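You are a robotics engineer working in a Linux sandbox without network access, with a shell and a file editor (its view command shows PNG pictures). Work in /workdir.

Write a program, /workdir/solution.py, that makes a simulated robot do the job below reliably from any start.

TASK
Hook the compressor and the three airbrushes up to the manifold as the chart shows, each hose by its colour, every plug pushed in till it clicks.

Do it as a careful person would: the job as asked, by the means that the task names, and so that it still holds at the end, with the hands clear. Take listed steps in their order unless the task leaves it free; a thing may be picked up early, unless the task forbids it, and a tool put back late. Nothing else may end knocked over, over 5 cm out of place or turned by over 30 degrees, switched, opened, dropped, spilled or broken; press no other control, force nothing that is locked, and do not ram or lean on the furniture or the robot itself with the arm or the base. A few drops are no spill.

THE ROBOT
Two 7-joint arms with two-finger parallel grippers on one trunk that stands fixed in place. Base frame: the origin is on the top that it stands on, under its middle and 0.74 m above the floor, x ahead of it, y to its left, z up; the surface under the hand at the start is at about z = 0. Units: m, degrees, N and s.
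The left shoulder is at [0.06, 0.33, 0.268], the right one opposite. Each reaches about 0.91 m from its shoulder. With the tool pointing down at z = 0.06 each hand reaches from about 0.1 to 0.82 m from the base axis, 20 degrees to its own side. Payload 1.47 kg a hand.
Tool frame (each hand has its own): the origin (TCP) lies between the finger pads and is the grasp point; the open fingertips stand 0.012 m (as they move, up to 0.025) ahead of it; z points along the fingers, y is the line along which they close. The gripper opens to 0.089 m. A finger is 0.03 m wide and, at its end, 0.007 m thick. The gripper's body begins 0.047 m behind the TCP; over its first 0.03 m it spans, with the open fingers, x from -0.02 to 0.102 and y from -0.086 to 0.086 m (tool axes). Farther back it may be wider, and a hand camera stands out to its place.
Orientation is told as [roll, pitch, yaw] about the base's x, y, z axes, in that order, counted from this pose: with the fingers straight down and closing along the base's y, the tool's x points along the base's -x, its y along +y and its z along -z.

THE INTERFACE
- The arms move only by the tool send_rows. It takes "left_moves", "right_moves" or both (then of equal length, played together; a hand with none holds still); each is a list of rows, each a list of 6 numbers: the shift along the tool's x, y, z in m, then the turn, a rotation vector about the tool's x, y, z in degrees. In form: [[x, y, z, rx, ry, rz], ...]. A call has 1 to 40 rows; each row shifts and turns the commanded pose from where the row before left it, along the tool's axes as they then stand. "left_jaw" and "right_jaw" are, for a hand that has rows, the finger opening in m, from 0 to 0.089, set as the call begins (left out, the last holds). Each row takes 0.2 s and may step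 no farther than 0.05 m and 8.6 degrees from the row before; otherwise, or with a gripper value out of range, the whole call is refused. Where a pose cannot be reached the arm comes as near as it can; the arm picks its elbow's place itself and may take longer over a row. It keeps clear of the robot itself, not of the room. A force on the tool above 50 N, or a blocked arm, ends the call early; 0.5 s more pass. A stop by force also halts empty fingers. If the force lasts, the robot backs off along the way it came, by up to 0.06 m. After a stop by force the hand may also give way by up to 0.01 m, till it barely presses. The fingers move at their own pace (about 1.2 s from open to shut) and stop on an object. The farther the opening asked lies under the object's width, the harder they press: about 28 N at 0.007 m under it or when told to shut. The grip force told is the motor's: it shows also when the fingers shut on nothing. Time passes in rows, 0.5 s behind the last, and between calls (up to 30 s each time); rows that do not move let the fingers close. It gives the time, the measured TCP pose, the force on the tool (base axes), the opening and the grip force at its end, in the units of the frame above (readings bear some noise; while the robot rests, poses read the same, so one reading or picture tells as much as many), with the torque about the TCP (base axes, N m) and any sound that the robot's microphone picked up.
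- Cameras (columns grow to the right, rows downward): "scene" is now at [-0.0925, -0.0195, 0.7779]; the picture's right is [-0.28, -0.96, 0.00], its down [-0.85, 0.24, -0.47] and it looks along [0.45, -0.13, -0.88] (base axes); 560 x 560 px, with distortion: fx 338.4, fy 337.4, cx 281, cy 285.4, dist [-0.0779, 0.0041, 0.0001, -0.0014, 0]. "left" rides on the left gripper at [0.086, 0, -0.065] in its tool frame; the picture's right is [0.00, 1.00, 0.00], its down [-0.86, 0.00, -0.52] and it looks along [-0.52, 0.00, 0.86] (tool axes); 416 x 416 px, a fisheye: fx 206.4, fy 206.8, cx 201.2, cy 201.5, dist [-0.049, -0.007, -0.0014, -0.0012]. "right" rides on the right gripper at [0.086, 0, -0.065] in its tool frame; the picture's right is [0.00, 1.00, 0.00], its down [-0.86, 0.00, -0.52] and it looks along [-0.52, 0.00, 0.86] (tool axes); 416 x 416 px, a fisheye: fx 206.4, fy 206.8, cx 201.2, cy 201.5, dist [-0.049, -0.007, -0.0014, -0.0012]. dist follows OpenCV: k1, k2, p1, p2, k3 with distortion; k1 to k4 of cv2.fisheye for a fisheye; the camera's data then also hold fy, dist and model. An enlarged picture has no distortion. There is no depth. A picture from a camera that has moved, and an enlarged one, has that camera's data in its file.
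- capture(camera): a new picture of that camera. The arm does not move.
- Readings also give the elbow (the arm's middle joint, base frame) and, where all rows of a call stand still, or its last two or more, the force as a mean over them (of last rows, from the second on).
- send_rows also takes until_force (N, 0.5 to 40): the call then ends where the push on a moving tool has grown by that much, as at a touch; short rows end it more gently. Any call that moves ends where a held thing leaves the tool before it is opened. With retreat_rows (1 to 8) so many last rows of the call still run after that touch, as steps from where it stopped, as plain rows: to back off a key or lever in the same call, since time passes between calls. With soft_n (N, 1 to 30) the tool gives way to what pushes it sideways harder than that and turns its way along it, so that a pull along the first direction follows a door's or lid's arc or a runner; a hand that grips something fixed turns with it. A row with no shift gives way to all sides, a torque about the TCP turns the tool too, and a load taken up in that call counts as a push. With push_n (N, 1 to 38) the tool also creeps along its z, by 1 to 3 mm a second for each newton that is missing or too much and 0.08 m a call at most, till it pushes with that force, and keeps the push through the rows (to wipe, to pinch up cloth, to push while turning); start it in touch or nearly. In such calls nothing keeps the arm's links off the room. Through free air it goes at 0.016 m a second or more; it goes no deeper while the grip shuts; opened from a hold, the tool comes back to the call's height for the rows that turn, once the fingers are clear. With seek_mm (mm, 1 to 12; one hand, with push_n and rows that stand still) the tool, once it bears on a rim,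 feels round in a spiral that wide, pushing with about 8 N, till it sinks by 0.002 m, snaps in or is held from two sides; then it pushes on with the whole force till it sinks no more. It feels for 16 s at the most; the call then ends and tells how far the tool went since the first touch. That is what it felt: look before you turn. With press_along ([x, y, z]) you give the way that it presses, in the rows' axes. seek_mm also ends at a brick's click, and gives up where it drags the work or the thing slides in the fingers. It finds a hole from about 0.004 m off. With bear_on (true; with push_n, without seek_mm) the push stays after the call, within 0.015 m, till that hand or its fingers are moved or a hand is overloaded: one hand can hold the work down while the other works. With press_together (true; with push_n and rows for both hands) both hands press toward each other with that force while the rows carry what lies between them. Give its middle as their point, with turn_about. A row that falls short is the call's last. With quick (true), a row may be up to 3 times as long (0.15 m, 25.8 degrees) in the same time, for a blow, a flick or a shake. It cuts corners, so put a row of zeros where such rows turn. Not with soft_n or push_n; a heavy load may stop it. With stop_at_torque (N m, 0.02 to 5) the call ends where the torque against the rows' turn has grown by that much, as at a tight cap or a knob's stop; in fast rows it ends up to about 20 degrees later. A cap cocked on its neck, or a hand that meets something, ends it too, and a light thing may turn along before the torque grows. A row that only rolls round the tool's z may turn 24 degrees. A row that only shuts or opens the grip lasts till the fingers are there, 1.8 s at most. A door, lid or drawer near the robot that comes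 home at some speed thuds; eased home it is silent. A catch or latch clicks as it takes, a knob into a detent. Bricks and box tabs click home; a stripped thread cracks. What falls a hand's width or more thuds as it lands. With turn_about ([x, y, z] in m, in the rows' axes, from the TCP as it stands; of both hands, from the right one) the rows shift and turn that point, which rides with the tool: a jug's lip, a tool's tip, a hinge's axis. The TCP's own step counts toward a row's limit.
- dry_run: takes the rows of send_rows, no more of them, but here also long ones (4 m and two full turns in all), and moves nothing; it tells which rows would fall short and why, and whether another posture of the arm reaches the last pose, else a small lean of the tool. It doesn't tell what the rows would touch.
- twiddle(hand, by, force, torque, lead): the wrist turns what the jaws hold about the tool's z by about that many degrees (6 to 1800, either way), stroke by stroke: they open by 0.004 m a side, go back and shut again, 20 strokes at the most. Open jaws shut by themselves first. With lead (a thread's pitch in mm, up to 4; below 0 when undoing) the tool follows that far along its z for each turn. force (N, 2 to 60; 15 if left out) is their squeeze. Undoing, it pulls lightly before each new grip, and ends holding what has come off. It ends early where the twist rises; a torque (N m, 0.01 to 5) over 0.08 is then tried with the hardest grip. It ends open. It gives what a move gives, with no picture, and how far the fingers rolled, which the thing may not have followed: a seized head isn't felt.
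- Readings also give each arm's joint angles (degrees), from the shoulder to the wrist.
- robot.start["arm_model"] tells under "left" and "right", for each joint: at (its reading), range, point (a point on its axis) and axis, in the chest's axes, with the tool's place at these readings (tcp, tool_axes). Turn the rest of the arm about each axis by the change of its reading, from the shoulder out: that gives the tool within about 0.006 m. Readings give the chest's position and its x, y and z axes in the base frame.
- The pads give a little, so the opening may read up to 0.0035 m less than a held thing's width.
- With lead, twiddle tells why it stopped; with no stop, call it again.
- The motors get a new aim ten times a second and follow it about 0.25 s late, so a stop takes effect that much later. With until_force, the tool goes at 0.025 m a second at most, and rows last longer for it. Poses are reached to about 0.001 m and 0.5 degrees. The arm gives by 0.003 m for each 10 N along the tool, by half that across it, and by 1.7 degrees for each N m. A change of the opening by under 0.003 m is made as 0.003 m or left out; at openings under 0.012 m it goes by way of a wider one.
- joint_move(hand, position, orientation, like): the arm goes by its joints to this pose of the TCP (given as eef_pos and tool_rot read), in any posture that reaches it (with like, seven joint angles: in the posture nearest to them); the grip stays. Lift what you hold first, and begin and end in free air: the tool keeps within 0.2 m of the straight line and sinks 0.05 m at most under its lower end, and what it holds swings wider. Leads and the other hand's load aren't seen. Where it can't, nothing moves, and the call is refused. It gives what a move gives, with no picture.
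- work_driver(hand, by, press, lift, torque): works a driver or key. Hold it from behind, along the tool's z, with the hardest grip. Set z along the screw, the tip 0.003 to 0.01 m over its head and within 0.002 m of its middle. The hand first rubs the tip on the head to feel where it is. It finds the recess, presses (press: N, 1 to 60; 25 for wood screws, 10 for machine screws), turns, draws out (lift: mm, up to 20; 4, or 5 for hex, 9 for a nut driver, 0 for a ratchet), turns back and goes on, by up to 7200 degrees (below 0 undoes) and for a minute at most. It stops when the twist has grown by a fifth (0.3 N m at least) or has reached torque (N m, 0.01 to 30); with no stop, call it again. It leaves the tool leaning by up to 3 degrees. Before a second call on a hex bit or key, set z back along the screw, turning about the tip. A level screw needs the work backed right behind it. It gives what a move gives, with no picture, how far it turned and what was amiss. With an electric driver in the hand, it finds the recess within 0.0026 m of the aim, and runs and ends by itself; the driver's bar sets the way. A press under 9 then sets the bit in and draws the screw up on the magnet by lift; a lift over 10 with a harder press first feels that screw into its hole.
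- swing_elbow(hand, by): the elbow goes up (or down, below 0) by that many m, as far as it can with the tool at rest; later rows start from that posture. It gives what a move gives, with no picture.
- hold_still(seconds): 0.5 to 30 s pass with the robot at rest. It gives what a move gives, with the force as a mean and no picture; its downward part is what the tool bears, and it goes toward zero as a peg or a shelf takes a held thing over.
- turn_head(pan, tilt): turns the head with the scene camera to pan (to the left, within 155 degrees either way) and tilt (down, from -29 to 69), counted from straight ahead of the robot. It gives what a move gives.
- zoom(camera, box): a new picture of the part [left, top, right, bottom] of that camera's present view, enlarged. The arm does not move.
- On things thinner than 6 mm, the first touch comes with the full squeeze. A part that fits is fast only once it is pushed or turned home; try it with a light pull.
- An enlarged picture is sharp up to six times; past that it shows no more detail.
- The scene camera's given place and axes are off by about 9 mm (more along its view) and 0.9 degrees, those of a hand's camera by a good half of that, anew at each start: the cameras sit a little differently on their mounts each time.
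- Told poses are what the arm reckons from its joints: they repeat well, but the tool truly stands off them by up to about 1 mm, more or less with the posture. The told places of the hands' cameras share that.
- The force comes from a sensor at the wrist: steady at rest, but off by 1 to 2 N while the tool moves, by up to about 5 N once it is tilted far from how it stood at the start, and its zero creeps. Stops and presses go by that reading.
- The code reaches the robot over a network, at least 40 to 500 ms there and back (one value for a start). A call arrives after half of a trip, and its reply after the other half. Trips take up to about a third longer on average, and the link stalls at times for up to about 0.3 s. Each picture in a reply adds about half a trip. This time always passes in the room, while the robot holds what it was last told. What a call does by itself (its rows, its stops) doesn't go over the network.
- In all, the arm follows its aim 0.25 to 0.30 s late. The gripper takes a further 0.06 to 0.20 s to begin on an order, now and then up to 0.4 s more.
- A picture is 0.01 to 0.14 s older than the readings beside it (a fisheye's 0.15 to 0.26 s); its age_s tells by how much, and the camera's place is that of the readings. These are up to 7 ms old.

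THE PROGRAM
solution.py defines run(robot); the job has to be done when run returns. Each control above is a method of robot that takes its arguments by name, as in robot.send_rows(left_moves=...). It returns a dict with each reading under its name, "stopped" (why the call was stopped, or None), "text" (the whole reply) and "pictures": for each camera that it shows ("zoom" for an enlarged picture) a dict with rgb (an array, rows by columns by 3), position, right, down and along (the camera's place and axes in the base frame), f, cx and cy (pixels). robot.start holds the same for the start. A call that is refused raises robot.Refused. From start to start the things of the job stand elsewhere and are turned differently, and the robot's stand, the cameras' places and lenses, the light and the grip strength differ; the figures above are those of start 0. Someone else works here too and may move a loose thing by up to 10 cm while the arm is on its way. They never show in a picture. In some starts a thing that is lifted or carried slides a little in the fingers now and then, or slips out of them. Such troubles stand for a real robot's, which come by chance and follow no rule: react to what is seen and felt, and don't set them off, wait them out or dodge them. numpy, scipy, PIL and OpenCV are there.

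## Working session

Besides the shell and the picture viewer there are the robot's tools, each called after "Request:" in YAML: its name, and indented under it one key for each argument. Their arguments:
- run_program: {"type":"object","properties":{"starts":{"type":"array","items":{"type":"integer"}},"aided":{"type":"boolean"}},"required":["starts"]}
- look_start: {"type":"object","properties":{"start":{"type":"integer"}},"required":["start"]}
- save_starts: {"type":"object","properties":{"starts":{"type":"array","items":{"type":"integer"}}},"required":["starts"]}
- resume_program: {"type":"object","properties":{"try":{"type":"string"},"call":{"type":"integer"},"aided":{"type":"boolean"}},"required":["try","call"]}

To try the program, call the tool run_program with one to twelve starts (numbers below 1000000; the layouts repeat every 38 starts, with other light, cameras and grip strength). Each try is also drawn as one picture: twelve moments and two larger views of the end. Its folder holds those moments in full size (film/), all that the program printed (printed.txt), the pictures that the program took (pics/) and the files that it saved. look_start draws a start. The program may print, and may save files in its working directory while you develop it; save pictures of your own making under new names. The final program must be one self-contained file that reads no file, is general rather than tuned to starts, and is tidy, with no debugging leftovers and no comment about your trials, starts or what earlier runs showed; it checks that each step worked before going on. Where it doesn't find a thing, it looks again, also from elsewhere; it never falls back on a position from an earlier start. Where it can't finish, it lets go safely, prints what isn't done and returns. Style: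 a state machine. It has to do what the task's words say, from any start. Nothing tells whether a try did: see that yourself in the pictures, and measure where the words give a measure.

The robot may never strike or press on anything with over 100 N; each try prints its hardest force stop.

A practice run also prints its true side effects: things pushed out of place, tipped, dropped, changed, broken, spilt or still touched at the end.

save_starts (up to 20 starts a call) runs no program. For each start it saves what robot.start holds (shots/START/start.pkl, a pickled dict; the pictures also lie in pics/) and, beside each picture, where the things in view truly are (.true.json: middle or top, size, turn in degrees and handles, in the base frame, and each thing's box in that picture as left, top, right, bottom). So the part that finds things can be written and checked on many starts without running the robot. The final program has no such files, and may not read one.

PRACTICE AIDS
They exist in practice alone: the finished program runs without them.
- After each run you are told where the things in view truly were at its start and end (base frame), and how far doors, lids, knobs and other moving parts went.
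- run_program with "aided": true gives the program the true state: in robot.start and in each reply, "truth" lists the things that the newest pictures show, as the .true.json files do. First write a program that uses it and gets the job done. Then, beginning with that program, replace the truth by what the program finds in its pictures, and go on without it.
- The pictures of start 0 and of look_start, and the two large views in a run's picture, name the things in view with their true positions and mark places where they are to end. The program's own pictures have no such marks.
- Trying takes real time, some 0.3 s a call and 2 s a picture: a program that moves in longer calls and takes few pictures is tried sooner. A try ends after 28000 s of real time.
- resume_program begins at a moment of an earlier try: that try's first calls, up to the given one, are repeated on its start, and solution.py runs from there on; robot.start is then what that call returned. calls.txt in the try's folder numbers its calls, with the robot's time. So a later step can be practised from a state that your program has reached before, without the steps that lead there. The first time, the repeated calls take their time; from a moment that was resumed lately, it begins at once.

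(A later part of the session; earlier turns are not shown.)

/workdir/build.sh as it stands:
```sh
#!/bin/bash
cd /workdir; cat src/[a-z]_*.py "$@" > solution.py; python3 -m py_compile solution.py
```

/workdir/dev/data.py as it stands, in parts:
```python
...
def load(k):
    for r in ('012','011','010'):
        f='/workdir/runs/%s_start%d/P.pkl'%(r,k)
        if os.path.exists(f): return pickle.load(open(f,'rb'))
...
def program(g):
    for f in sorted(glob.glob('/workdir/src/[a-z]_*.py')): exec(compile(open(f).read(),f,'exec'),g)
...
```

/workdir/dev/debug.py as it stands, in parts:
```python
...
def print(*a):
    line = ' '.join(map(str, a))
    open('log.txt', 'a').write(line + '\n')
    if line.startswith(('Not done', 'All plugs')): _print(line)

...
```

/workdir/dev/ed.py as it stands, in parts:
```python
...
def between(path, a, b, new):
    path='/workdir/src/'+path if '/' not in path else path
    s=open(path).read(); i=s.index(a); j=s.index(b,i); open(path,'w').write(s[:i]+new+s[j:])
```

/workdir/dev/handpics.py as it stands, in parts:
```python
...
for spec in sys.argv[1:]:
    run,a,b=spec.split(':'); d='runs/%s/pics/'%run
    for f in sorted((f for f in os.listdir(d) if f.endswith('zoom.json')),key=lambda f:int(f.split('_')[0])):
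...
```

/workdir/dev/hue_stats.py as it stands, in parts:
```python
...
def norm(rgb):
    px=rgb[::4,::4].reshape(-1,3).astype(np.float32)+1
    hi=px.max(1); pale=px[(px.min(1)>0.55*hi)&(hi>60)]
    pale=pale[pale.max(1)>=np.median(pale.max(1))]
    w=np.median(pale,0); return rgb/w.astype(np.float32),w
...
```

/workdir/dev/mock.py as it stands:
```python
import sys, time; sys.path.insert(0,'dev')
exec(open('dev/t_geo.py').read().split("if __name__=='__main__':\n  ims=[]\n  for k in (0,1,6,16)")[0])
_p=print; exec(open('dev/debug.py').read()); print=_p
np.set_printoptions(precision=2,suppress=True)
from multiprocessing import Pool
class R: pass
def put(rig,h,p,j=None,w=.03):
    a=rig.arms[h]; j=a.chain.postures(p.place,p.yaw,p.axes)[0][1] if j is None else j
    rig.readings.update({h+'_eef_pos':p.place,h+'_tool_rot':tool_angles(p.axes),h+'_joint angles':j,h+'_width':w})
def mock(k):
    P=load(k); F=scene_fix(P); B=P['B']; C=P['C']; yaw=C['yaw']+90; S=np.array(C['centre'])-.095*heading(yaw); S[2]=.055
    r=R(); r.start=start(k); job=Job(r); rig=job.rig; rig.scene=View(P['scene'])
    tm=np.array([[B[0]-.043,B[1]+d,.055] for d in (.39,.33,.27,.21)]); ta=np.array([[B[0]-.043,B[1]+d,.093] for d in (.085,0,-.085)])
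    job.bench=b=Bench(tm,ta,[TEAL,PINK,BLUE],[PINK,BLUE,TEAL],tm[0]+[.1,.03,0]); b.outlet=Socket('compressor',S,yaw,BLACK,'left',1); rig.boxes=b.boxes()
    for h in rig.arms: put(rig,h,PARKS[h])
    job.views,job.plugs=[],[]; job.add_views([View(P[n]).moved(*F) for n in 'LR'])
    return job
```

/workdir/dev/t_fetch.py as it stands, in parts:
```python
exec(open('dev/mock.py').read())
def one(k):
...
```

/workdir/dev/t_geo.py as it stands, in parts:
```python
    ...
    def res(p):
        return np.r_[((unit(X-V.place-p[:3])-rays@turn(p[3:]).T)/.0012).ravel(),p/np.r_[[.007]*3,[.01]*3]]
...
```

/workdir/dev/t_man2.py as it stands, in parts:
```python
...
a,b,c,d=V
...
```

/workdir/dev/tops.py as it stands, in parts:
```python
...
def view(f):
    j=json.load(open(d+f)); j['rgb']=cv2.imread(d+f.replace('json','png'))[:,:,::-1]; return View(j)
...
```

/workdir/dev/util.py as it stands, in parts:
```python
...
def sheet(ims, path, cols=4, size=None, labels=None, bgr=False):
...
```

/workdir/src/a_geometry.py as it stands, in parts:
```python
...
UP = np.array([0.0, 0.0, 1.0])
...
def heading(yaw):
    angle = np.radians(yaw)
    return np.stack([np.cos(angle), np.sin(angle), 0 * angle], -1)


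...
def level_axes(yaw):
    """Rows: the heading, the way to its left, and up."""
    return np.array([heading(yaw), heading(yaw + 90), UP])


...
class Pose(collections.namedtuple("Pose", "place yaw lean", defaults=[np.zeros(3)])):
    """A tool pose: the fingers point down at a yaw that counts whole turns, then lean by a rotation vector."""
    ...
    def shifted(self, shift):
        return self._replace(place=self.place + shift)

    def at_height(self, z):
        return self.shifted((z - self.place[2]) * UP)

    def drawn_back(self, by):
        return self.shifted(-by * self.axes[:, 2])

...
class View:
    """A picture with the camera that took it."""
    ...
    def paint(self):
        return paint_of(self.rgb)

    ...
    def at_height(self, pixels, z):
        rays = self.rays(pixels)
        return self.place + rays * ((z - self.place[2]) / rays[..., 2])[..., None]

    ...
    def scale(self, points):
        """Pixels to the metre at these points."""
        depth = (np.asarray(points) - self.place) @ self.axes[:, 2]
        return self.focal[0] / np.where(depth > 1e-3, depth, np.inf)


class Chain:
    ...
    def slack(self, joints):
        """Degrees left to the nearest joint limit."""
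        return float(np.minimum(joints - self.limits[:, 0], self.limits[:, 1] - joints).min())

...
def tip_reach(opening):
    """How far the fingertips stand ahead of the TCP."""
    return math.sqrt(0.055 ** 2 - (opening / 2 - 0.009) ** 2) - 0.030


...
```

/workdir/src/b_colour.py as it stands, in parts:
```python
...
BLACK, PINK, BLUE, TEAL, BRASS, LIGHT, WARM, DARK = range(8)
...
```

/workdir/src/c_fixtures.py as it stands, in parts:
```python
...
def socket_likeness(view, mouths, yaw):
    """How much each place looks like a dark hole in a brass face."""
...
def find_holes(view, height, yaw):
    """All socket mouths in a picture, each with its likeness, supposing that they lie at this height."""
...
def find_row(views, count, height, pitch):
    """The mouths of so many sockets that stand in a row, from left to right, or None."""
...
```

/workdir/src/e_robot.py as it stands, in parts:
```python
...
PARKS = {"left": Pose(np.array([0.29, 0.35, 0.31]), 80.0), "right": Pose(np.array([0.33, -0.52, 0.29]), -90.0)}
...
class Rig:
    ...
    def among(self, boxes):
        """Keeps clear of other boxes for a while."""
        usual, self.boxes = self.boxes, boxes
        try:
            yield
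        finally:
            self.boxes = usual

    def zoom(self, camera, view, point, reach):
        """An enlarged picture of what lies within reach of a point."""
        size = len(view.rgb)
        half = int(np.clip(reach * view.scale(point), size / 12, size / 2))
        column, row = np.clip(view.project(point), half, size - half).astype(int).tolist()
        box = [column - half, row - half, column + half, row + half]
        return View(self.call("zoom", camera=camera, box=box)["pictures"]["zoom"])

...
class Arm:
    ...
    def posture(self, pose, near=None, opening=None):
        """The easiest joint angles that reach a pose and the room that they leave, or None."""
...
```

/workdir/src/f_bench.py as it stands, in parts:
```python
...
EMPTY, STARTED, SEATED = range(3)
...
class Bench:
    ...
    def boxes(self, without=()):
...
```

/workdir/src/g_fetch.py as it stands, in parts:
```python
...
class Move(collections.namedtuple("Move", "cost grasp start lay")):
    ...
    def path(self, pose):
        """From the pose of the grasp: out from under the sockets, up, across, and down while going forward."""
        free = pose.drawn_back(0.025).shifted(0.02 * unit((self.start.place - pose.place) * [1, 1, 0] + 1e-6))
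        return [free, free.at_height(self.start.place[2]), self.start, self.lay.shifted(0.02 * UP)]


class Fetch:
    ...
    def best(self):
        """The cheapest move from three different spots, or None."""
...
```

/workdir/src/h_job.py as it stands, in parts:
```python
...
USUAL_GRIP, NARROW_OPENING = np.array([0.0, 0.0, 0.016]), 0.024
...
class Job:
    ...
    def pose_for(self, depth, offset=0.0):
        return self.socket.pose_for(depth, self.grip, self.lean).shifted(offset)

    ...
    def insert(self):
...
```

```bash
cd /workdir && for k in 12 19 11; do echo == $k; grep -v "^    " runs/018_start$k/log.txt | cut -c1-190; done; grep -h drift runs/018_start*/log.txt | wc -l;  grep -h drift runs/018_start*/log.txt | shuf -n 25 --random-source=/bin/ls
```

```text
== 12
manifold IN: the black plug is in
   [send_rows 188] stopped in row 15 (left hand): the force on the tool changed by as much as was asked; the commanded pose now l []
   [creep 190] at [0.383 0.183 0.104] for [0.39  0.182 0.074] force [0.  0.5 0. ] width 0.0151
carry: the left hand was held up on its way, or lost its load
  fetch compressor [0.343 0.377] 42: left hose l0.14 lean(0, 15) at [0.245 0.284] 40 to [0.245 0.208] 43 h0.10 -> [0.341 0.305] 60 c0.38 t226
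   [send_rows 318] stopped in row 15 (left hand): the force on the tool changed by as much as was asked; the commanded pose now l []
   [creep 319] at [0.383 0.182 0.104] for [0.39  0.182 0.073] force [-0.1 -0.1  0.3] width 0.0148
carry: the left hand was held up on its way, or lost its load
  fetch compressor [0.333 0.317] 31: left hose l0.25 lean(0, 0) at [0.181 0.147] 121 to [0.241 0.207] 94 h0.10 -> [0.346 0.268] -27 c0.39 t352
   [send_rows 389] stopped in row 11 (left hand): the force on the tool changed by as much as was asked; the commanded pose now l []
   [creep 391] at [0.23  0.24  0.101] for [0.238 0.257 0.101] force [ 0.9 -1.1  0.2] width 0.0047
fetch: the left hand was held up on its way, or lost its load
   [send_rows 393] stopped in row 7 (left hand): the force on the tool changed by as much as was asked; the commanded pose now li []
   [creep 395] at [0.23  0.24  0.111] for [0.231 0.239 0.15 ] force [ 3.6 -4.  -1.1] width 0.0047
   [send_rows 470] stopped in row 15 (left hand): the force on the tool changed by as much as was asked; the commanded pose now l []
   [creep 471] at [0.383 0.182 0.104] for [0.391 0.182 0.073] force [-0.8  0.   0.6] width 0.0148
carry: the left hand was held up on its way, or lost its load
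port 3: the blue plug is in
  fetch port 2 [0.275 0.343] 93: left hose l0.09 lean(0, 0) at [0.279 0.255] 92 to [0.324 0.21 ] 85 h0.10 -> [0.331 0.298] 85 c0.11 t597
port 2: the pink plug is in
  fetch port 1 [0.152 0.211] 92: left plug l0.01 lean(15, 0) at [0.153 0.2  ] 92 to [0.324 0.229] 79 h0.11 -> [0.319 0.238] 79 c0.13 t737
aim: the plug can't be made out
  fetch port 1 [0.329 0.249] 55: left hose l0.09 lean(0, 0) at [0.282 0.174] 57 to [0.312 0.204] 75 h0.10 -> [0.336 0.289] 75 c0.08 t876
port 1: the teal plug is in
   [send_rows 1060] stopped in row 15 (left hand): the force on the tool changed by as much as was asked; the commanded pose now l []
   [creep 1062] at [0.383 0.183 0.104] for [0.39  0.182 0.073] force [-1.  -0.6  0.4] width 0.0148
carry: the left hand was held up on its way, or lost its load
  fetch compressor [0.288 0.373] 58: left hose l0.07 lean(0, 28) at [0.254 0.31 ] 64 to [0.3   0.326] 64 h0.10 -> [0.331 0.39 ] 64 c0.10 t1098
  fetch compressor [0.338 0.386] 52: left hose l0.09 lean(0, 0) at [0.288 0.313] 56 to [0.333 0.343] 68 h0.10 -> [0.367 0.424] 68 c0.04 t1156
   [send_rows 1255] stopped in row 16 (left hand): the force on the tool changed by as much as was asked; the commanded pose now l []
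   [creep 1256] at [0.383 0.181 0.104] for [0.39  0.182 0.073] force [-1.8 -0.4  0.3] width 0.0148
carry: the left hand was held up on its way, or lost its load
  fetch compressor [0.376 0.419] 51: left hose l0.18 lean(0, 0) at [0.26  0.277] 48 to [0.245 0.217] 65 h0.10 -> [0.337 0.374] 50 c0.06 t1294
pink airbrush: the pink plug is in
blue airbrush: the blue plug is in
  fetch teal airbrush [ 0.154 -0.369] -60: right plug l0.01 lean(-12, 25) at [ 0.148 -0.359] -60 to [ 0.319 -0.418] -85 h0.11 -> [ 0.314 -0.427] -85 c0.17 t1492
fetch: the fingers didn't close on what they should 0.0
  fetch teal airbrush [ 0.154 -0.368] -60: right plug l0.01 lean(-12, 25) at [ 0.148 -0.359] -60 to [ 0.333 -0.418] -84 h0.11 -> [ 0.329 -0.427] -84 c0.33 t1531
fetch: the fingers didn't close on what they should 0.0
  fetch teal airbrush [ 0.154 -0.368] -60: right plug l0.01 lean(-12, 25) at [ 0.148 -0.359] -60 to [ 0.318 -0.403] -84 h0.11 -> [ 0.314 -0.412] -84 c0.43 t1570
fetch: the fingers didn't close on what they should 0.0
  fetch teal airbrush [ 0.154 -0.368] -60: right plug l0.01 lean(-12, 25) at [ 0.148 -0.359] -60 to [ 0.334 -0.418] -84 h0.11 -> [ 0.329 -0.427] -84 c0.60 t1608
fetch: the fingers didn't close on what they should 0.0
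  fetch teal airbrush [ 0.154 -0.368] -60: right plug l0.01 lean(-12, 25) at [ 0.148 -0.359] -60 to [ 0.318 -0.418] -85 h0.11 -> [ 0.314 -0.427] -85 c0.70 t1648
fetch: the fingers didn't close on what they should 0.0
  fetch compressor [0.333 0.384] 44: left hose l0.06 lean(0, 0) at [0.296 0.343] 51 to [0.296 0.373] 75 h0.10 -> [0.31  0.427] 75 c-0.00 t1687
   [send_rows 1784] stopped in row 15 (left hand): the force on the tool changed by as much as was asked; the commanded pose now l []
   [creep 1786] at [0.383 0.183 0.104] for [0.39  0.182 0.073] force [-1.8 -0.8  0.2] width 0.0148
carry: the left hand was held up on its way, or lost its load
  fetch compressor [0.319 0.421] 44: left hose l0.10 lean(0, 0) at [0.275 0.327] 59 to [0.29  0.357] 83 h0.10 -> [0.303 0.461] 83 c0.07 t1823
   [send_rows 1925] stopped in row 15 (left hand): the force on the tool changed by as much as was asked; the commanded pose now l []
   [creep 1927] at [0.383 0.183 0.104] for [0.39  0.182 0.073] force [-1.6  0.   0.9] width 0.0148
carry: the left hand was held up on its way, or lost its load
Not done: no plug has clicked into teal airbrush, compressor
== 19
  fetch manifold IN [ 0.43  -0.253] -78: right hose l0.06 lean(0, 0) at [ 0.421 -0.197] -82 to [ 0.316 -0.377] -98 h0.10 -> [ 0.309 -0.433] -98 c0.23 t48
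manifold IN: the black plug is in
  fetch port 2 [0.457 0.095] 63: left hose l0.09 lean(0, 0) at [0.42  0.015] 63 to [ 0.39 -0.09] 92 h0.10 -> [ 0.387 -0.002] 92 c0.16 t217
pick: there is no room for the fingers
  fetch port 3 [0.29  0.211] 98: left hose l0.06 lean(0, 0) at [0.299 0.156] 97 to [0.329 0.126] 94 h0.10 -> [0.325 0.182] 94 c0.09 t315
port 3: the blue plug is in
port 1: the teal plug is in
  fetch port 2 [ 0.386 -0.001] 90: right hose l0.06 lean(0, 0) at [ 0.389 -0.057] -90 to [0.314 0.078] -81 h0.10 -> [0.305 0.133] 99 c0.14 t555
  fetch port 2 [0.327 0.126] 47: right hose l0.15 lean(0, 0) at [ 0.326 -0.017] -82 to [0.356 0.013] -84 h0.10 -> [0.356 0.161] 67 c0.22 t628
port 2: the pink plug is in
  fetch compressor [ 0.361 -0.193] -47: left hose l0.28 lean(0, 0) at [0.312 0.045] 42 to [0.327 0.15 ] -54 h0.07 -> [0.211 0.098] -107 c0.32 t780
   [send_rows 815] stopped in row 6 (left hand): the force on the tool changed by as much as was asked; the commanded pose now li []
   [creep 817] at [0.303 0.131 0.065] for [0.298 0.19  0.066] force [ 3.8 -1.9 -1.1] width 0.0044
fetch: the left hand was held up on its way, or lost its load
   [send_rows 819] stopped in row 9 (left hand): the force on the tool changed by as much as was asked; the commanded pose now li []
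   [creep 821] at [0.305 0.13  0.083] for [0.303 0.131 0.15 ] force [ 3.9 -1.9 -1.1] width 0.0044
  fetch compressor [ 0.334 -0.072] -50: right hose l0.09 lean(0, 0) at [ 0.269 -0.013] -41 to [ 0.374 -0.133] -77 h0.10 -> [ 0.394 -0.218] -77 c0.30 t843
fetch: the fingers came down on something 0.0037
  fetch compressor [ 0.336 -0.076] -40: left hose l0.28 lean(0, 0) at [0.304 0.132] 190 to [0.334 0.132] 97 h0.10 -> [0.234 0.123] -124 c0.22 t889
fetch: the fingers came down on something 0.0046
  fetch compressor [ 0.336 -0.076] -40: left hose l0.31 lean(0, 0) at [0.334 0.129] 174 to [0.364 0.129] 97 h0.10 -> [0.268 0.091] -117 c0.24 t932
   [send_rows 962] stopped in row 10 (left hand): the force on the tool changed by as much as was asked; the commanded pose now l []
   [creep 964] at [0.34  0.131 0.075] for [0.34  0.131 0.101] force [ 2.9 -2.2 -1.7] width 0.0044
fetch: the left hand was held up on its way, or lost its load
   [send_rows 966] stopped in row 6 (left hand): the force on the tool changed by as much as was asked; the commanded pose now li []
   [creep 968] at [0.34  0.131 0.078] for [0.339 0.131 0.15 ] force [ 3.3 -2.5 -1.9] width 0.0044
  fetch compressor [ 0.334 -0.083] -48: left hose l0.31 lean(0, 0) at [0.342 0.14 ] 179 to [0.372 0.125] 79 h0.10 -> [0.277 0.104] -130 c0.19 t991
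fetch: the fingers came down on something 0.0049
pink airbrush: the pink plug is in
blue airbrush: the blue plug is in
  fetch teal airbrush [ 0.243 -0.311] -46: right plug l0.01 lean(-15, 0) at [ 0.236 -0.303] -46 to [ 0.317 -0.422] -80 h0.11 -> [ 0.312 -0.431] -80 c0.15 t1190
teal airbrush: the teal plug is in
  fetch compressor [ 0.33  -0.115] -52: right hose l0.15 lean(0, 0) at [0.254 0.015] -79 to [0.239 0.015] -87 h0.10 -> [ 0.267 -0.129] -47 c0.27 t1320
  fetch compressor [ 0.288 -0.126] -70: left hose l0.14 lean(0, 0) at [ 0.237 -0.002] 92 to [0.192 0.043] 90 h0.10 -> [ 0.198 -0.093] -71 c0.21 t1385
  regrip [-12.  -8.   0.] 0.03 0.01277007658673555
  hold 105 [-26.  15.  -0.] 0.025170270261005857
compressor: the black plug is in
All plugs have clicked in.
== 11
  no move for manifold IN [ 0.47  -0.199] -83
  fetch port 2 [0.43 0.15] 93: right hose l0.18 lean(0, 0) at [ 0.422 -0.032] -110 to [ 0.287 -0.107] -72 h0.10 -> [0.288 0.059] 54 c0.23 t55
  fetch manifold IN [ 0.47  -0.199] -84: left hose l0.28 lean(0, 0) at [0.444 0.078] 90 to [0.429 0.213] 50 h0.10 -> [ 0.396 -0.031] -74 c0.42 t123
  fetch manifold IN [ 0.384 -0.054] -87: left hose l0.06 lean(0, 0) at [0.383 0.002] 93 to [0.428 0.077] 69 h0.10 -> [0.408 0.024] -111 c0.18 t185
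manifold IN: the black plug is in
port 2: the pink plug is in
pick: there is no room for the fingers
  fetch port 3 [0.338 0.211] 89: left hose l0.06 lean(0, 0) at [0.34  0.155] 89 to [0.34 0.2 ] 100 h0.10 -> [0.33  0.255] 100 c0.09 t534
port 3: the blue plug is in
  regrip [0. 0. 0.] 0.03 0.01847525947047708
  hold 135 [-30.  -0.  -0.] 0.02847685998599425
compressor: the black plug is in
  fetch port 1 [0.235 0.337] 88: left plug l0.01 lean(15, 0) at [0.235 0.326] 88 to [0.331 0.265] 78 h0.11 -> [0.326 0.274] 78 c0.12 t778
port 1: the teal plug is in
pink airbrush: the pink plug is in
pick: there is no room for the fingers
  fetch blue airbrush [ 0.442 -0.338] -71: right plug l0.01 lean(0, 0) at [ 0.438 -0.327] -71 to [ 0.303 -0.477] -77 h0.10 -> [ 0.305 -0.485] -77 c0.28 t1036
blue airbrush: the blue plug is in
  fetch teal airbrush [ 0.207 -0.443] -78: right plug l0.01 lean(-15, 0) at [ 0.204 -0.432] -78 to [ 0.33  -0.403] -95 h0.11 -> [ 0.324 -0.41 ] -95 c0.12 t1181
teal airbrush: the teal plug is in
All plugs have clicked in.
101
    drift right [-15.   2.  15.   0.   9.  -1.  -7.] err 0.001 [ 0.36 -0.41  0.15] t1378
    drift left [-11.   0.  11.  -0.   2.   1.  -1.] err 0.000 [ 0.25 -0.04  0.15] t1486
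    drift left [-15.  -0.  15.  -1.   9.   2.  -7.] err 0.001 [0.37 0.18 0.15] t1251
    drift left [ 15.  -2. -20.  -1. -18.   2.  13.] err 0.001 [0.27 0.26 0.1 ] t1323
    drift right [-37.   2.  37.   0.  17.  -1. -13.] err 0.001 [ 0.39 -0.27  0.15] t962
    drift left [ 11.  -2. -14.   0.   8.  -1.  -5.] err 0.001 [ 0.39 -0.14  0.15] t639
    drift right [-11.   1.  11.   0.   8.  -1.  -6.] err 0.001 [ 0.34 -0.4   0.15] t1381
    drift left [-16.   0.  16.  -0.   0.  -0.  -0.] err 0.001 [ 0.2  -0.08  0.15] t1481
    drift left [-120.   -7.  120.    0.  -16.   -1.   12.] err 0.001 [ 0.2  -0.08  0.12] t1466
    drift right [ 17.  -1. -19.  -0.  -9.   0.   6.] err 0.000 [ 0.3  -0.48  0.05] t1083
    drift right [ 21.  -3. -22.   0.  10.  -1.  -7.] err 0.001 [0.31 0.11 0.1 ] t600
    drift left [ 38.  10. -50.   2. -48. -11.  34.] err 0.001 [0.22 0.21 0.1 ] t386
    drift left [-20.   8.  28.   2.  25.  -9. -16.] err 0.001 [0.27 0.26 0.05] t1320
    drift right [-11.   1.  12.  -0.  -4.   0.   3.] err 0.001 [0.39 0.09 0.15] t171
    drift right [-35.  28.  29.   3.  31. -19. -25.] err 0.000 [ 0.39 -0.39  0.15] t1382
    drift left [-10.  -1.  11.  -0.   7.   2.  -5.] err 0.001 [0.24 0.21 0.05] t262
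    drift left [ 17.   3. -25.   1. -23.  -4.  15.] err 0.001 [0.2  0.16 0.05] t380
    drift right [-19.  22.  14.   3.  21. -16. -17.] err 0.000 [ 0.39 -0.44  0.15] t1264
    drift right [-40.   9.  39.   1.  22.  -4. -18.] err 0.000 [ 0.39 -0.31  0.15] t1306
    drift left [-23.  -2.  24.  -1.  14.   2. -11.] err 0.000 [0.37 0.18 0.15] t464
    drift right [ 15.  -1. -16.   0. -10.   0.   7.] err 0.001 [ 0.31 -0.17  0.11] t1386
    drift left [ 24.  -2. -24.  -0. -15.   1.  12.] err 0.001 [0.33 0.47 0.15] t488
    drift left [-12.  -0.  12.   0.   3.   0.  -2.] err 0.001 [0.3  0.02 0.15] t695
    drift right [ 13.  -1. -14.  -0.  -9.   1.   7.] err 0.001 [ 0.3  -0.17  0.15] t1383
    drift right [ 15.  -1. -17.   0. -11.   1.   8.] err 0.001 [ 0.3  -0.48  0.1 ] t1080
```

```bash
cd /workdir && ls runs/018_start13/pics | grep json | head -40 | tr '\n' ' '; cat > dev/pics.py <<'EOF'
# python3 dev/pics.py cols size run:n,n,n-m ...
import sys, json
sys.path.insert(0,'dev'); from data import *; from util import *
ims=[];labs=[]
for spec in sys.argv[3:]:
    run,ns=spec.split(':'); want=set()
    for p in ns.split(','):
        a=p.split('-'); want|=set(range(int(a[0]),int(a[-1])+1))
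    d='runs/%s/pics/'%run
    for f in sorted((f for f in os.listdir(d) if f.endswith('.json') and 'true' not in f),key=lambda f:int(f.split('_')[0])):
        n=int(f.split('_')[0])
        if n in want: ims.append(cv2.imread(d+f.replace('json','png'))); labs.append('%s %s'%(run[9:],f[:-5]))
print(len(ims)); sheet(ims,'v/a.png',cols=int(sys.argv[1]),size=int(sys.argv[2]),labels=labs,bgr=True)
EOF
cat dev/util.py; head -50 runs/018_start13/calls.txt | tr '\n' ';'
```

```text
000_left.json 000_right.json 000_scene.json 005_zoom.json 011_zoom.json 016_scene.json 017_zoom.json 018_zoom.json 019_zoom.json 020_zoom.json 026_zoom.json 027_zoom.json 028_zoom.json 029_zoom.json 034_zoom.json 035_zoom.json 036_zoom.json 037_zoom.json 041_zoom.json 042_zoom.json 043_zoom.json 044_zoom.json 049_zoom.json 055_zoom.json 060_scene.json 061_zoom.json 062_zoom.json 063_zoom.json 064_zoom.json 070_zoom.json 071_zoom.json 072_zoom.json 073_zoom.json 078_zoom.json 079_zoom.json 080_zoom.json 081_zoom.json 085_zoom.json 086_zoom.json 087_zoom.json import cv2, numpy as np
def sheet(ims, path, cols=4, size=None, labels=None, bgr=False):
    out=[]
    for i,im in enumerate(ims):
        im=np.ascontiguousarray(im if bgr else im[:,:,::-1])
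        if size: im=cv2.resize(im,size if isinstance(size,tuple) else (size,size),interpolation=cv2.INTER_AREA if im.shape[1]>(size[0] if isinstance(size,tuple) else size) else cv2.INTER_CUBIC)
        if labels: cv2.putText(im,str(labels[i]),(4,16),0,0.5,(0,0,0),3); cv2.putText(im,str(labels[i]),(4,16),0,0.5,(0,255,255),1)
        out.append(im)
    while len(out)%cols: out.append(np.zeros_like(out[0]))
    cv2.imwrite(path,np.vstack([np.hstack(out[i:i+cols]) for i in range(0,len(out),cols)]))
1 1.7 s send_rows;2 3.6 s joint_move;3 5.1 s joint_move;4 5.4 s zoom;5 7.2 s joint_move;6 9.0 s send_rows;7 10.8 s joint_move;8 12.5 s joint_move;9 12.7 s zoom;10 14.8 s joint_move;11 16.4 s joint_move;12 17.7 s turn_head;13 18.0 s capture;14 18.4 s zoom;15 18.8 s zoom;16 19.2 s zoom;17 19.6 s zoom;18 21.3 s joint_move;19 22.7 s joint_move;20 24.3 s joint_move;21 25.5 s send_rows;22 25.8 s zoom;23 26.1 s zoom;24 26.5 s zoom;25 26.9 s zoom;26 28.7 s send_rows;27 30.2 s joint_move;28 32.2 s send_rows;29 32.4 s zoom;30 32.8 s zoom;31 33.2 s zoom;32 33.6 s zoom;33 36.0 s send_rows;34 38.0 s joint_move;35 38.3 s zoom;36 38.7 s zoom;37 39.0 s zoom;38 39.4 s zoom;39 40.8 s send_rows;40 42.3 s joint_move;41 44.0 s joint_move;42 44.2 s zoom;43 45.8 s joint_move;44 46.8 s send_rows;45 48.5 s joint_move;46 50.1 s joint_move;47 50.4 s zoom;48 52.3 s joint_move;49 53.8 s joint_move;50 55.2 s turn_head;
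```

```bash
cd /workdir && python3 dev/pics.py 4 350 018_start13:16-19,26-29,34-37
```

```text
12
```

View /workdir/v/a.png

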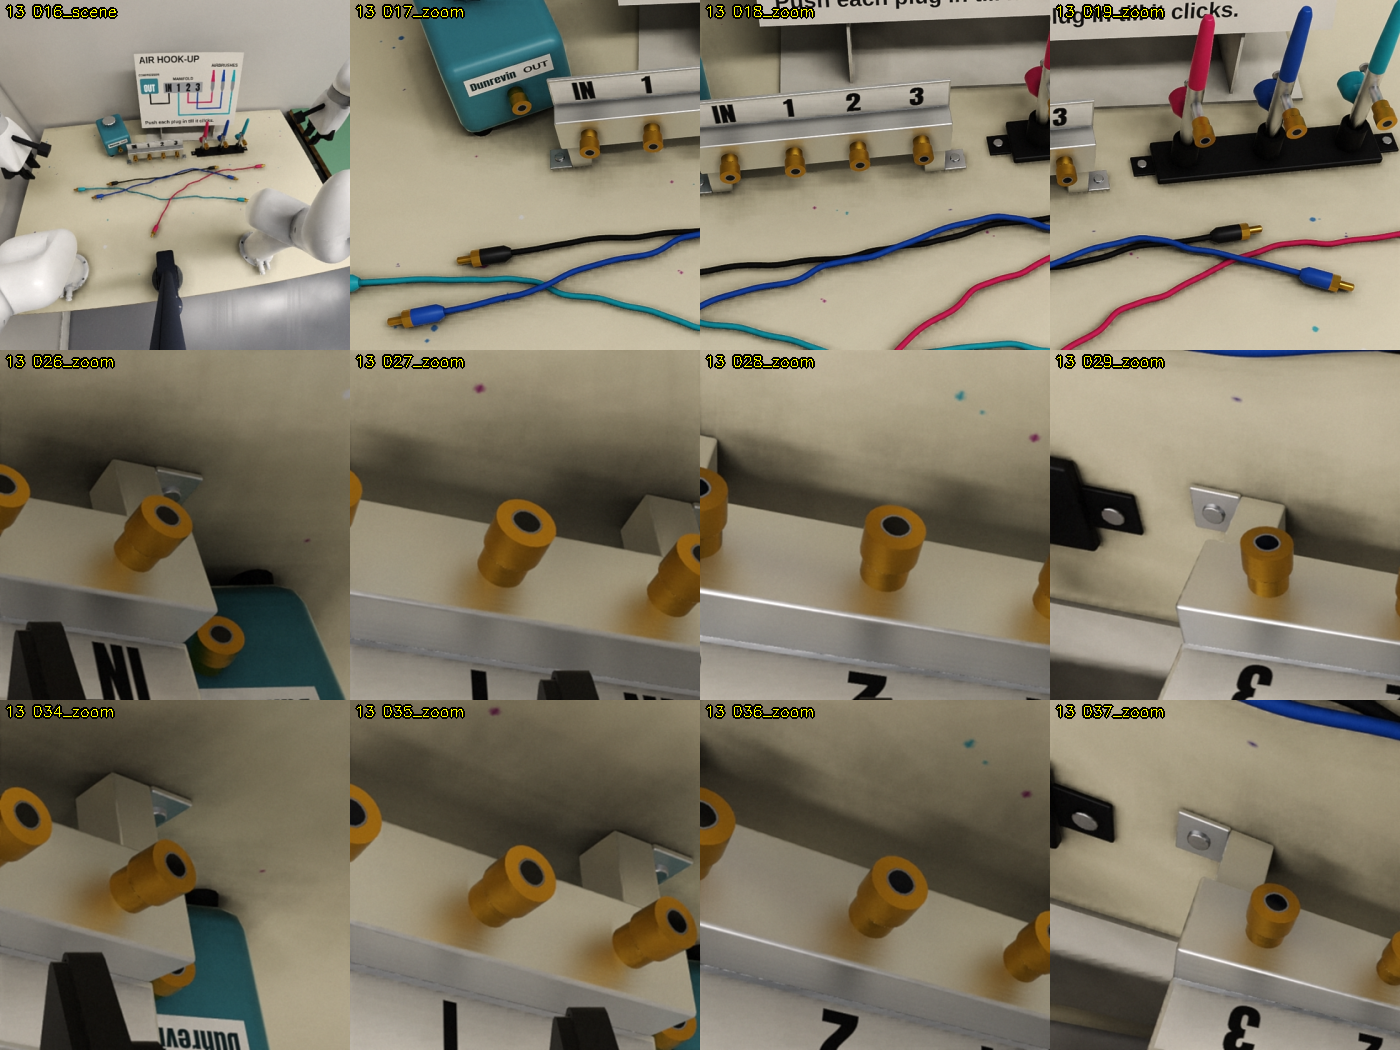

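```bash
cd /workdir && cat > /tmp/t.py <<'EOF'
import sys; sys.path.insert(0,'dev'); from data import *; from util import *
program(globals()); np.set_printoptions(precision=4,suppress=True)
for n in (26,27,28,29,34,35,36,37):
    v=View(pic('018_start13',n)); print(n,[(m[:2],round(l,2)) for m,l in find_holes(v,.055,0.)], v.paint[...,BRASS].max(), v.paint[...,BRASS].mean())
EOF
python3 /tmp/t.py
```

```text
26 [(array([0.5304, 0.1475]), 0.67), (array([0.4697, 0.0852]), 0.73)] 1.0 0.056732945
27 [(array([0.4698, 0.0273]), 0.76)] 1.0 0.077128075
28 [(array([ 0.4696, -0.0312]), 0.76)] 1.0 0.06463462
29 [] 1.0 0.02632423
34 [(array([0.4673, 0.0826]), 0.77), (array([0.4672, 0.0243]), 0.76)] 1.0 0.06572501
35 [(array([0.4672, 0.0825]), 0.76), (array([0.4673, 0.0245]), 0.75)] 1.0 0.09485424
36 [] 1.0 0.073704645
37 [(array([ 0.4672, -0.0911]), 0.84)] 1.0 0.027468642
```

```bash
cd /workdir && python3 - <<'EOF'
import sys; sys.path.insert(0,'dev'); from ed import *
between('c_fixtures.py','    brass = view.paint[..., BRASS]\n    rows','    likeness = socket_likeness(view, mouths, yaw)\n    found','''    size = round(0.016 * float(view.scale(view.at_height(np.full(2, len(view.rgb) / 2), height))))
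    step = max(size // 24, 1)
    rows, columns = np.nonzero(cv2.blur(view.paint[..., BRASS], (size, size))[::step, ::step] > 0.12)
    if not len(rows):
        return []
    mouths = view.at_height(np.c_[columns, rows] * float(step), height)
''')
EOF
python3 /tmp/t.py; cat > /tmp/t2.py <<'EOF'
import sys,time; sys.path.insert(0,'dev'); from data import *; from util import *
program(globals()); np.set_printoptions(precision=4,suppress=True)
for k in range(20):
    P=load(k); t=time.time(); a=find_row([View(P['man'])],4,.055,.06); b=find_row([View(P['ab'])],3,.093,.085)
    print(k,a is not None,b is not None,'%.1f'%(time.time()-t),end='; ')
for run in sorted(glob.glob('runs/01[68]_*')):
    run=run[5:]; ns=sorted(int(f.split('/')[-1].split('_')[0]) for f in glob.glob('runs/%s/pics/*zoom.json'%run))[2:6]
    vs=[View(pic(run,n)) for n in ns]; print(run,[None if r is None else r[0] for r in (find_row(vs,4,.055,.06),find_row(vs,3,.093,.085))])
EOF
python3 /tmp/t2.py; grep -n "" runs/018_start12/calls.txt | awk '$2>170 && $2<215' | cut -d: -f2 | tr '\n' ';'; ls runs/018_start12/film
```

```text
26 [(array([0.4697, 0.0852]), 0.73), (array([0.5304, 0.1475]), 0.67)] 1.0 0.056732945
27 [(array([0.4698, 0.0273]), 0.76)] 1.0 0.077128075
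28 [(array([ 0.4696, -0.0312]), 0.76)] 1.0 0.06463462
29 [(array([ 0.4697, -0.0893]), 0.87)] 1.0 0.02632423
34 [(array([0.4674, 0.0826]), 0.77), (array([0.4674, 0.0246]), 0.76)] 1.0 0.06572501
35 [(array([0.4672, 0.0825]), 0.76), (array([0.4673, 0.0245]), 0.75)] 1.0 0.09485424
36 [(array([ 0.4675, -0.0332]), 0.87)] 1.0 0.073704645
37 [(array([ 0.4676, -0.0911]), 0.84)] 1.0 0.027468642
0 True True 0.2; 1 True True 0.2; 2 True True 0.2; 3 True True 0.1; 4 True True 0.2; 5 True True 0.2; 6 True True 0.2; 7 True True 0.2; 8 True True 0.2; 9 True True 0.2; 10 True True 0.1; 11 True True 0.1; 12 True True 0.1; 13 True True 0.1; 14 True True 0.1; 15 True True 0.1; 16 True True 0.1; 17 True True 0.1; 18 True True 0.1; 19 True True 0.2; 016_start0 [array([0.4188, 0.0296, 0.055 ]), array([ 0.4261, -0.2705,  0.093 ])]
016_start1 [array([0.4809, 0.0839, 0.055 ]), array([ 0.4832, -0.2257,  0.093 ])]
016_start14 [array([0.4768, 0.081 , 0.055 ]), array([ 0.4701, -0.2274,  0.093 ])]
016_start5 [array([0.4815, 0.1556, 0.055 ]), array([ 0.4811, -0.1556,  0.093 ])]
016_start7 [array([0.4708, 0.094 , 0.055 ]), array([ 0.4683, -0.2095,  0.093 ])]
016_start9 [array([0.4879, 0.0818, 0.055 ]), array([ 0.4883, -0.2282,  0.093 ])]
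018_start11 [array([0.4735, 0.0397, 0.055 ]), array([ 0.4717, -0.2644,  0.093 ])]
018_start12 [array([0.3755, 0.1274, 0.055 ]), array([ 0.3747, -0.1813,  0.093 ])]
018_start13 [array([0.4817, 0.0851, 0.055 ]), array([ 0.4765, -0.2246,  0.093 ])]
018_start19 [array([0.4786, 0.101 , 0.055 ]), array([ 0.4747, -0.2085,  0.093 ])]
018_start3 [array([0.4715, 0.0806, 0.055 ]), array([ 0.4753, -0.2248,  0.093 ])]
018_start9 [array([0.4879, 0.0818, 0.055 ]), array([ 0.4883, -0.2282,  0.093 ])]
112 174.6 s send_rows;113 179.4 s send_rows;114 184.1 s send_rows;115 188.1 s send_rows;116 189.5 s send_rows;117 192.5 s send_rows;118 197.2 s send_rows;119 201.9 s send_rows;120 206.2 s send_rows;121 208.6 s send_rows;122 210.4 s send_rows;123 213.7 s send_rows;00_0s.png
01_64s.png
02_175s.png
03_333s.png
04_513s.png
05_737s.png
06_932s.png
07_1294s.png
08_1420s.png
09_1570s.png
10_1739s.png
11_1967s.png
```

```bash
cd /workdir && cat > dev/probe.py <<'EOF'
import numpy as np, cv2
def run(robot):
    s=robot.start
    for h in ('left','right'): print(h,[s[h+'_'+k] for k in ('eef_pos','tool_rot','force','torque','width','joint angles')])
    P={c:robot.capture(camera=c)['pictures'][c] for c in ('scene','left','right')}
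    h=min(('left','right'),key=lambda h:s[h+'_eef_pos'][2]); p=P['scene']
    d=np.array(s[h+'_eef_pos'])-p['position']; u,v=(p['f']*(d@p[k])/(d@p['along']) for k in ('right','down')); u+=p['cx']; v+=p['cy']
    z=robot.zoom(camera='scene',box=[int(u-55),int(v-55),int(u+55),int(v+55)])['pictures']['zoom']['rgb']
    ims=[P['scene']['rgb'],z,P[h]['rgb']]
    cv2.imwrite('probe.png',np.hstack([cv2.resize(i[:,:,::-1],(520,520)) for i in ims]))
EOF
cp dev/probe.py solution.py
```

```text
(no output)
```

Request:
resume_program:
  try: "018_start12"
  call: 115

```text
start 12: the program ran to its end; ended at 190 s after 4 calls; force stops 0; side effects: air black hose a is still touched; picture: runs/019_start12/film.png
truly, at the start (base frame, m): black airbrush hose middle [0.33, 0.125, 0.004]; black hose plug middle [0.314, 0.348, 0.007], turned 4.0 degrees; black hose plug middle [0.346, -0.097, 0.007], turned 4.0 degrees; pink airbrush hose middle [0.279, 0.04, 0.004]; pink hose plug middle [0.273, 0.338, 0.007], turned 1.0 degrees; pink hose plug middle [0.287, -0.258, 0.007], turned 1.0 degrees; blue airbrush hose middle [0.241, -0.134, 0.004]; blue hose plug middle [0.217, 0.163, 0.007], turned 5.0 degrees; blue hose plug middle [0.266, -0.431, 0.007], turned 5.0 degrees; teal airbrush hose middle [0.166, -0.134, 0.003]; teal hose plug middle [0.151, 0.209, 0.007], turned 2.0 degrees; teal hose plug middle [0.181, -0.476, 0.007], turned 2.0 degrees; pink airbrush middle [0.418, -0.17, 0.103], turned -90.0 degrees; hook-up chart middle [0.564, -0.158, 0.188], turned -93.0 degrees; blue airbrush middle [0.418, -0.255, 0.103], turned -90.0 degrees; teal airbrush middle [0.418, -0.34, 0.103], turned -90.0 degrees
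truly, at the end (base frame, m): black airbrush hose middle [0.27, 0.149, 0.039]; black hose plug middle [0.394, 0.185, 0.072], turned -56.0 degrees; black hose plug middle [0.364, 0.135, 0.055], turned 94.0 degrees; pink airbrush hose middle [0.279, 0.04, 0.004]; pink hose plug middle [0.273, 0.338, 0.007], turned 1.0 degrees; pink hose plug middle [0.287, -0.258, 0.007], turned 1.0 degrees; blue airbrush hose middle [0.241, -0.134, 0.004]; blue hose plug middle [0.217, 0.163, 0.007], turned 5.0 degrees; blue hose plug middle [0.266, -0.431, 0.007], turned 5.0 degrees; teal airbrush hose middle [0.166, -0.134, 0.003]; teal hose plug middle [0.151, 0.209, 0.007], turned 2.0 degrees; teal hose plug middle [0.181, -0.476, 0.007], turned 2.0 degrees; bench compressor middle [0.52, 0.273, 0.061], turned -55.0 degrees; teal airbrush middle [0.418, -0.34, 0.103], turned -90.0 degrees; blue airbrush middle [0.418, -0.255, 0.103], turned -90.0 degrees; pink airbrush middle [0.418, -0.17, 0.103], turned -90.0 degrees
left [[0.3875, 0.1833, 0.0897], [-8.0, 0.1, 35.1], [0.5, 0.5, 0.8], [-0.01, -0.08, -0.01], 0.0151, [12.0, -10.6, 11.5, 156.1, 13.5, 28.2, -133.0]]
right [[0.3306, -0.5199, 0.2907], [-0.1, 0.0, -90.1], [0.3, 0.5, 0.5], [-0.09, 0.04, 0.01], 0.0296, [-36.8, -29.0, 1.5, 133.7, 0.7, 75.4, -125.6]]
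```

View /workdir/runs/019_start12/probe.png

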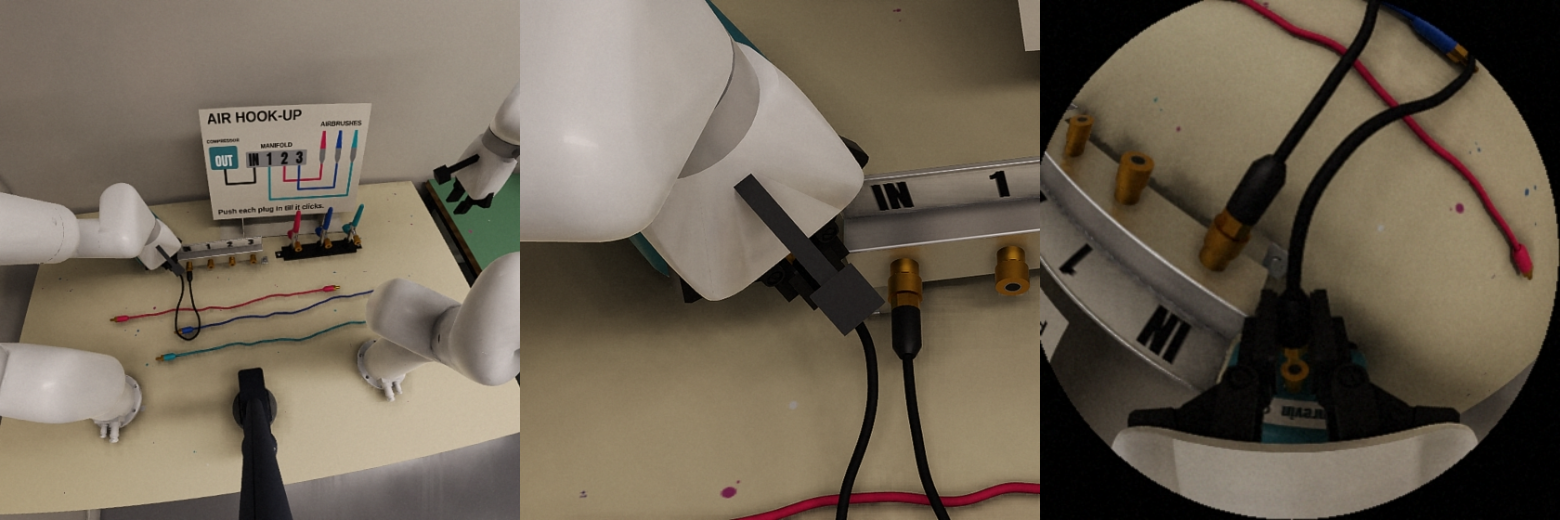

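```bash
cd /workdir && ./build.sh dev/debug.py; cat > dev/t_brace.py <<'EOF'
exec(open('dev/mock.py').read())
def one(k):
    job=mock(k); b=job.bench; rig=job.rig
    for s in b.fixed: s.state=SEATED
    so=b.outlet; rig.boxes=b.boxes(); res=[]
    for roll in (0,-8,-15,-22):
        lean=np.array([roll,0,0])@level_axes(so.yaw); p=so.pose_for(.012,USUAL_GRIP,lean)
        put(rig,'right',PARKS['right'])
        with rig.among(b.boxes(without=[so])): f=job.left.posture(p,opening=.015)
        if not f: continue
        put(rig,'left',p,f[0],.015); best=(-1,)
        with rig.among(b.boxes(without=[so,'compressor'])):
            for along,across,slant,toward,spin in itertools.product((.05,.09),(-.035,0),(30,45,58),(30,55,80),(-90,-135,-180,-225)):
                spot=so.mouth+np.array([along,across,.055])@level_axes(so.yaw)
                top=Pose(spot,toward+spin,slant*heading(toward-90)).drawn_back(tip_reach(0))
                g=job.right.posture(top,opening=1e-4)
                if g and job.right.chain.slack(g[0])>8 and job.right.posture(top.shifted(.04*UP),opening=1e-4): best=max(best,(round(min(g[1],.03)*1000),-slant,along,across,toward,spin))
        res.append((roll,round(f[1]*1000),best))
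        if best[0]>=25: break
    return '%d at %s y%.0f d%.2f %s'%(k,so.mouth[:2],so.yaw,np.linalg.norm((so.mouth-job.right.chain.shoulder)[:2]),res)
for t in Pool(2).map(one,range(20)): print(t)
EOF
time python3 dev/t_brace.py; cat dev/t_man2.py
```

```text
0 at [0.53 0.13] y0 d0.65 [(0, 17, (-1,)), (-8, 28, (-1,)), (-15, 28, (-1,)), (-22, 27, (-1,))]
1 at [0.49 0.21] y5 d0.69 [(0, 28, (9, -30, 0.09, 0, 80, -180)), (-8, 28, (19, -45, 0.05, -0.035, 80, -90)), (-15, 28, (19, -45, 0.05, -0.035, 80, -90)), (-22, 27, (23, -45, 0.05, -0.035, 55, -180))]
2 at [0.52 0.12] y2 d0.64 [(0, 28, (-1,)), (-8, 28, (-1,)), (-15, 28, (-1,)), (-22, 11, (12, -30, 0.09, 0, 30, -225))]
3 at [0.52 0.17] y36 d0.68 [(0, 2, (-1,)), (-8, 10, (-1,)), (-15, 18, (-1,)), (-22, 22, (5, -30, 0.09, 0, 55, -225))]
4 at [0.51 0.28] y32 d0.76 [(0, 28, (-1,)), (-8, 28, (4, -30, 0.09, -0.035, 55, -225)), (-15, 28, (20, -30, 0.09, -0.035, 55, -225)), (-22, 27, (23, -30, 0.09, -0.035, 55, -225))]
5 at [0.46 0.29] y-26 d0.74 [(0, 28, (30, -45, 0.05, -0.035, 80, -90))]
6 at [0.53 0.15] y10 d0.67 [(0, 28, (-1,)), (-8, 28, (-1,)), (-15, 28, (5, -30, 0.09, 0, 55, -180)), (-22, 27, (8, -30, 0.09, 0, 55, -180))]
7 at [0.57 0.21] y35 d0.74 [(0, 27, (-1,)), (-8, 28, (-1,)), (-15, 28, (-1,)), (-22, 27, (7, -30, 0.09, -0.035, 30, -225))]
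8 at [0.52 0.24] y-29 d0.73 [(0, 28, (21, -58, 0.05, -0.035, 55, -180)), (-8, 19, (23, -45, 0.05, -0.035, 55, -90))]
9 at [0.52 0.17] y14 d0.68 [(0, 7, (-1,)), (-8, 15, (-1,)), (-15, 22, (-1,)), (-22, 27, (1, -30, 0.09, 0, 30, -225))]
10 at [0.5  0.23] y10 d0.72 [(0, 28, (3, -30, 0.09, 0, 80, -180)), (-8, 28, (4, -30, 0.09, -0.035, 55, -135)), (-15, 28, (17, -30, 0.09, -0.035, 30, -225)), (-22, 27, (24, -30, 0.09, -0.035, 30, -225))]
11 at [0.53 0.14] y20 d0.67 [(0, 25, (-1,)), (-8, 28, (-1,)), (-15, 28, (3, -30, 0.09, 0, 55, -225)), (-22, 27, (9, -30, 0.09, -0.035, 30, -135))]
12 at [0.44 0.22] y35 d0.67 [(-8, 4, (-1,)), (-15, 11, (-1,)), (-22, 17, (2, -30, 0.09, 0, 55, -225))]
13 at [0.54 0.15] y18 d0.68 [(-15, 4, (-1,)), (-22, 6, (-1,))]
14 at [0.49 0.22] y-13 d0.70 [(0, 28, (22, -45, 0.05, -0.035, 80, -90)), (-8, 28, (26, -30, 0.05, -0.035, 80, -90))]
15 at [0.55 0.2 ] y29 d0.72 [(0, 28, (-1,)), (-8, 28, (-1,)), (-15, 28, (-1,)), (-22, 27, (15, -30, 0.09, -0.035, 30, -225))]
16 at [0.45 0.24] y1 d0.69 [(0, 28, (24, -58, 0.05, -0.035, 80, -180)), (-8, 28, (30, -58, 0.05, -0.035, 80, -180))]
17 at [0.51 0.26] y-4 d0.74 [(0, 28, (-1,)), (-8, 28, (-1,)), (-15, 28, (2, -30, 0.09, 0, 30, -225)), (-22, 27, (5, -30, 0.09, 0, 30, -135))]
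18 at [0.51 0.12] y-26 d0.64 [(0, 28, (17, -58, 0.05, -0.035, 55, -180)), (-8, 4, (23, -45, 0.05, -0.035, 55, -180))]
19 at [0.51 0.17] y34 d0.67 [(0, 6, (-1,)), (-8, 15, (-1,)), (-15, 20, (5, -30, 0.09, 0, 80, -180)), (-22, 20, (7, -30, 0.09, 0, 55, -225))]
exec(open('dev/t_geo.py').read().split("if __name__=='__main__':\n  ims=[]\n  for k in (0,1,6,16)")[0])
V={}
for k,n in ((13,'man'),(13,'scomp'),(12,'scomp'),(0,'scomp')):
    P=load(k); B=P['B']; M=np.array([B[0]-.043,B[1]+.3,0])
    v=View(P[n]).moved(*scene_fix(P)) if n in ('man','comp') else world(P[n],k,'left')[0]
    V[k,n]=v.moved(np.eye(3),-M)
def tri(obs):
    A=np.zeros((3,3));b=np.zeros(3)
    for key,px in obs.items():
        v=V[key]; r=v.rays((np.array(px,float)+.5)*len(v.rgb)/600-.5); Q=np.eye(3)-np.outer(r,r); A+=Q; b+=Q@v.place
    X=np.linalg.solve(A,b); return X*1000,[np.linalg.norm(V[k].project(X)*600/len(V[k].rgb)-p).round(1) for k,p in obs.items()]
a,b,c,d=V
print('front top',tri({a:(43,242),b:(212,163),c:(237,122)}))
print('plate foot',tri({a:(40,205),b:(193,237),c:(190,193),d:(42,170)}))
print('plate top',tri({a:(28,155),b:(200,357),c:(197,312),d:(42,292)}))
real	0m21.849s
user	0m38.924s
sys	0m0.966s
```

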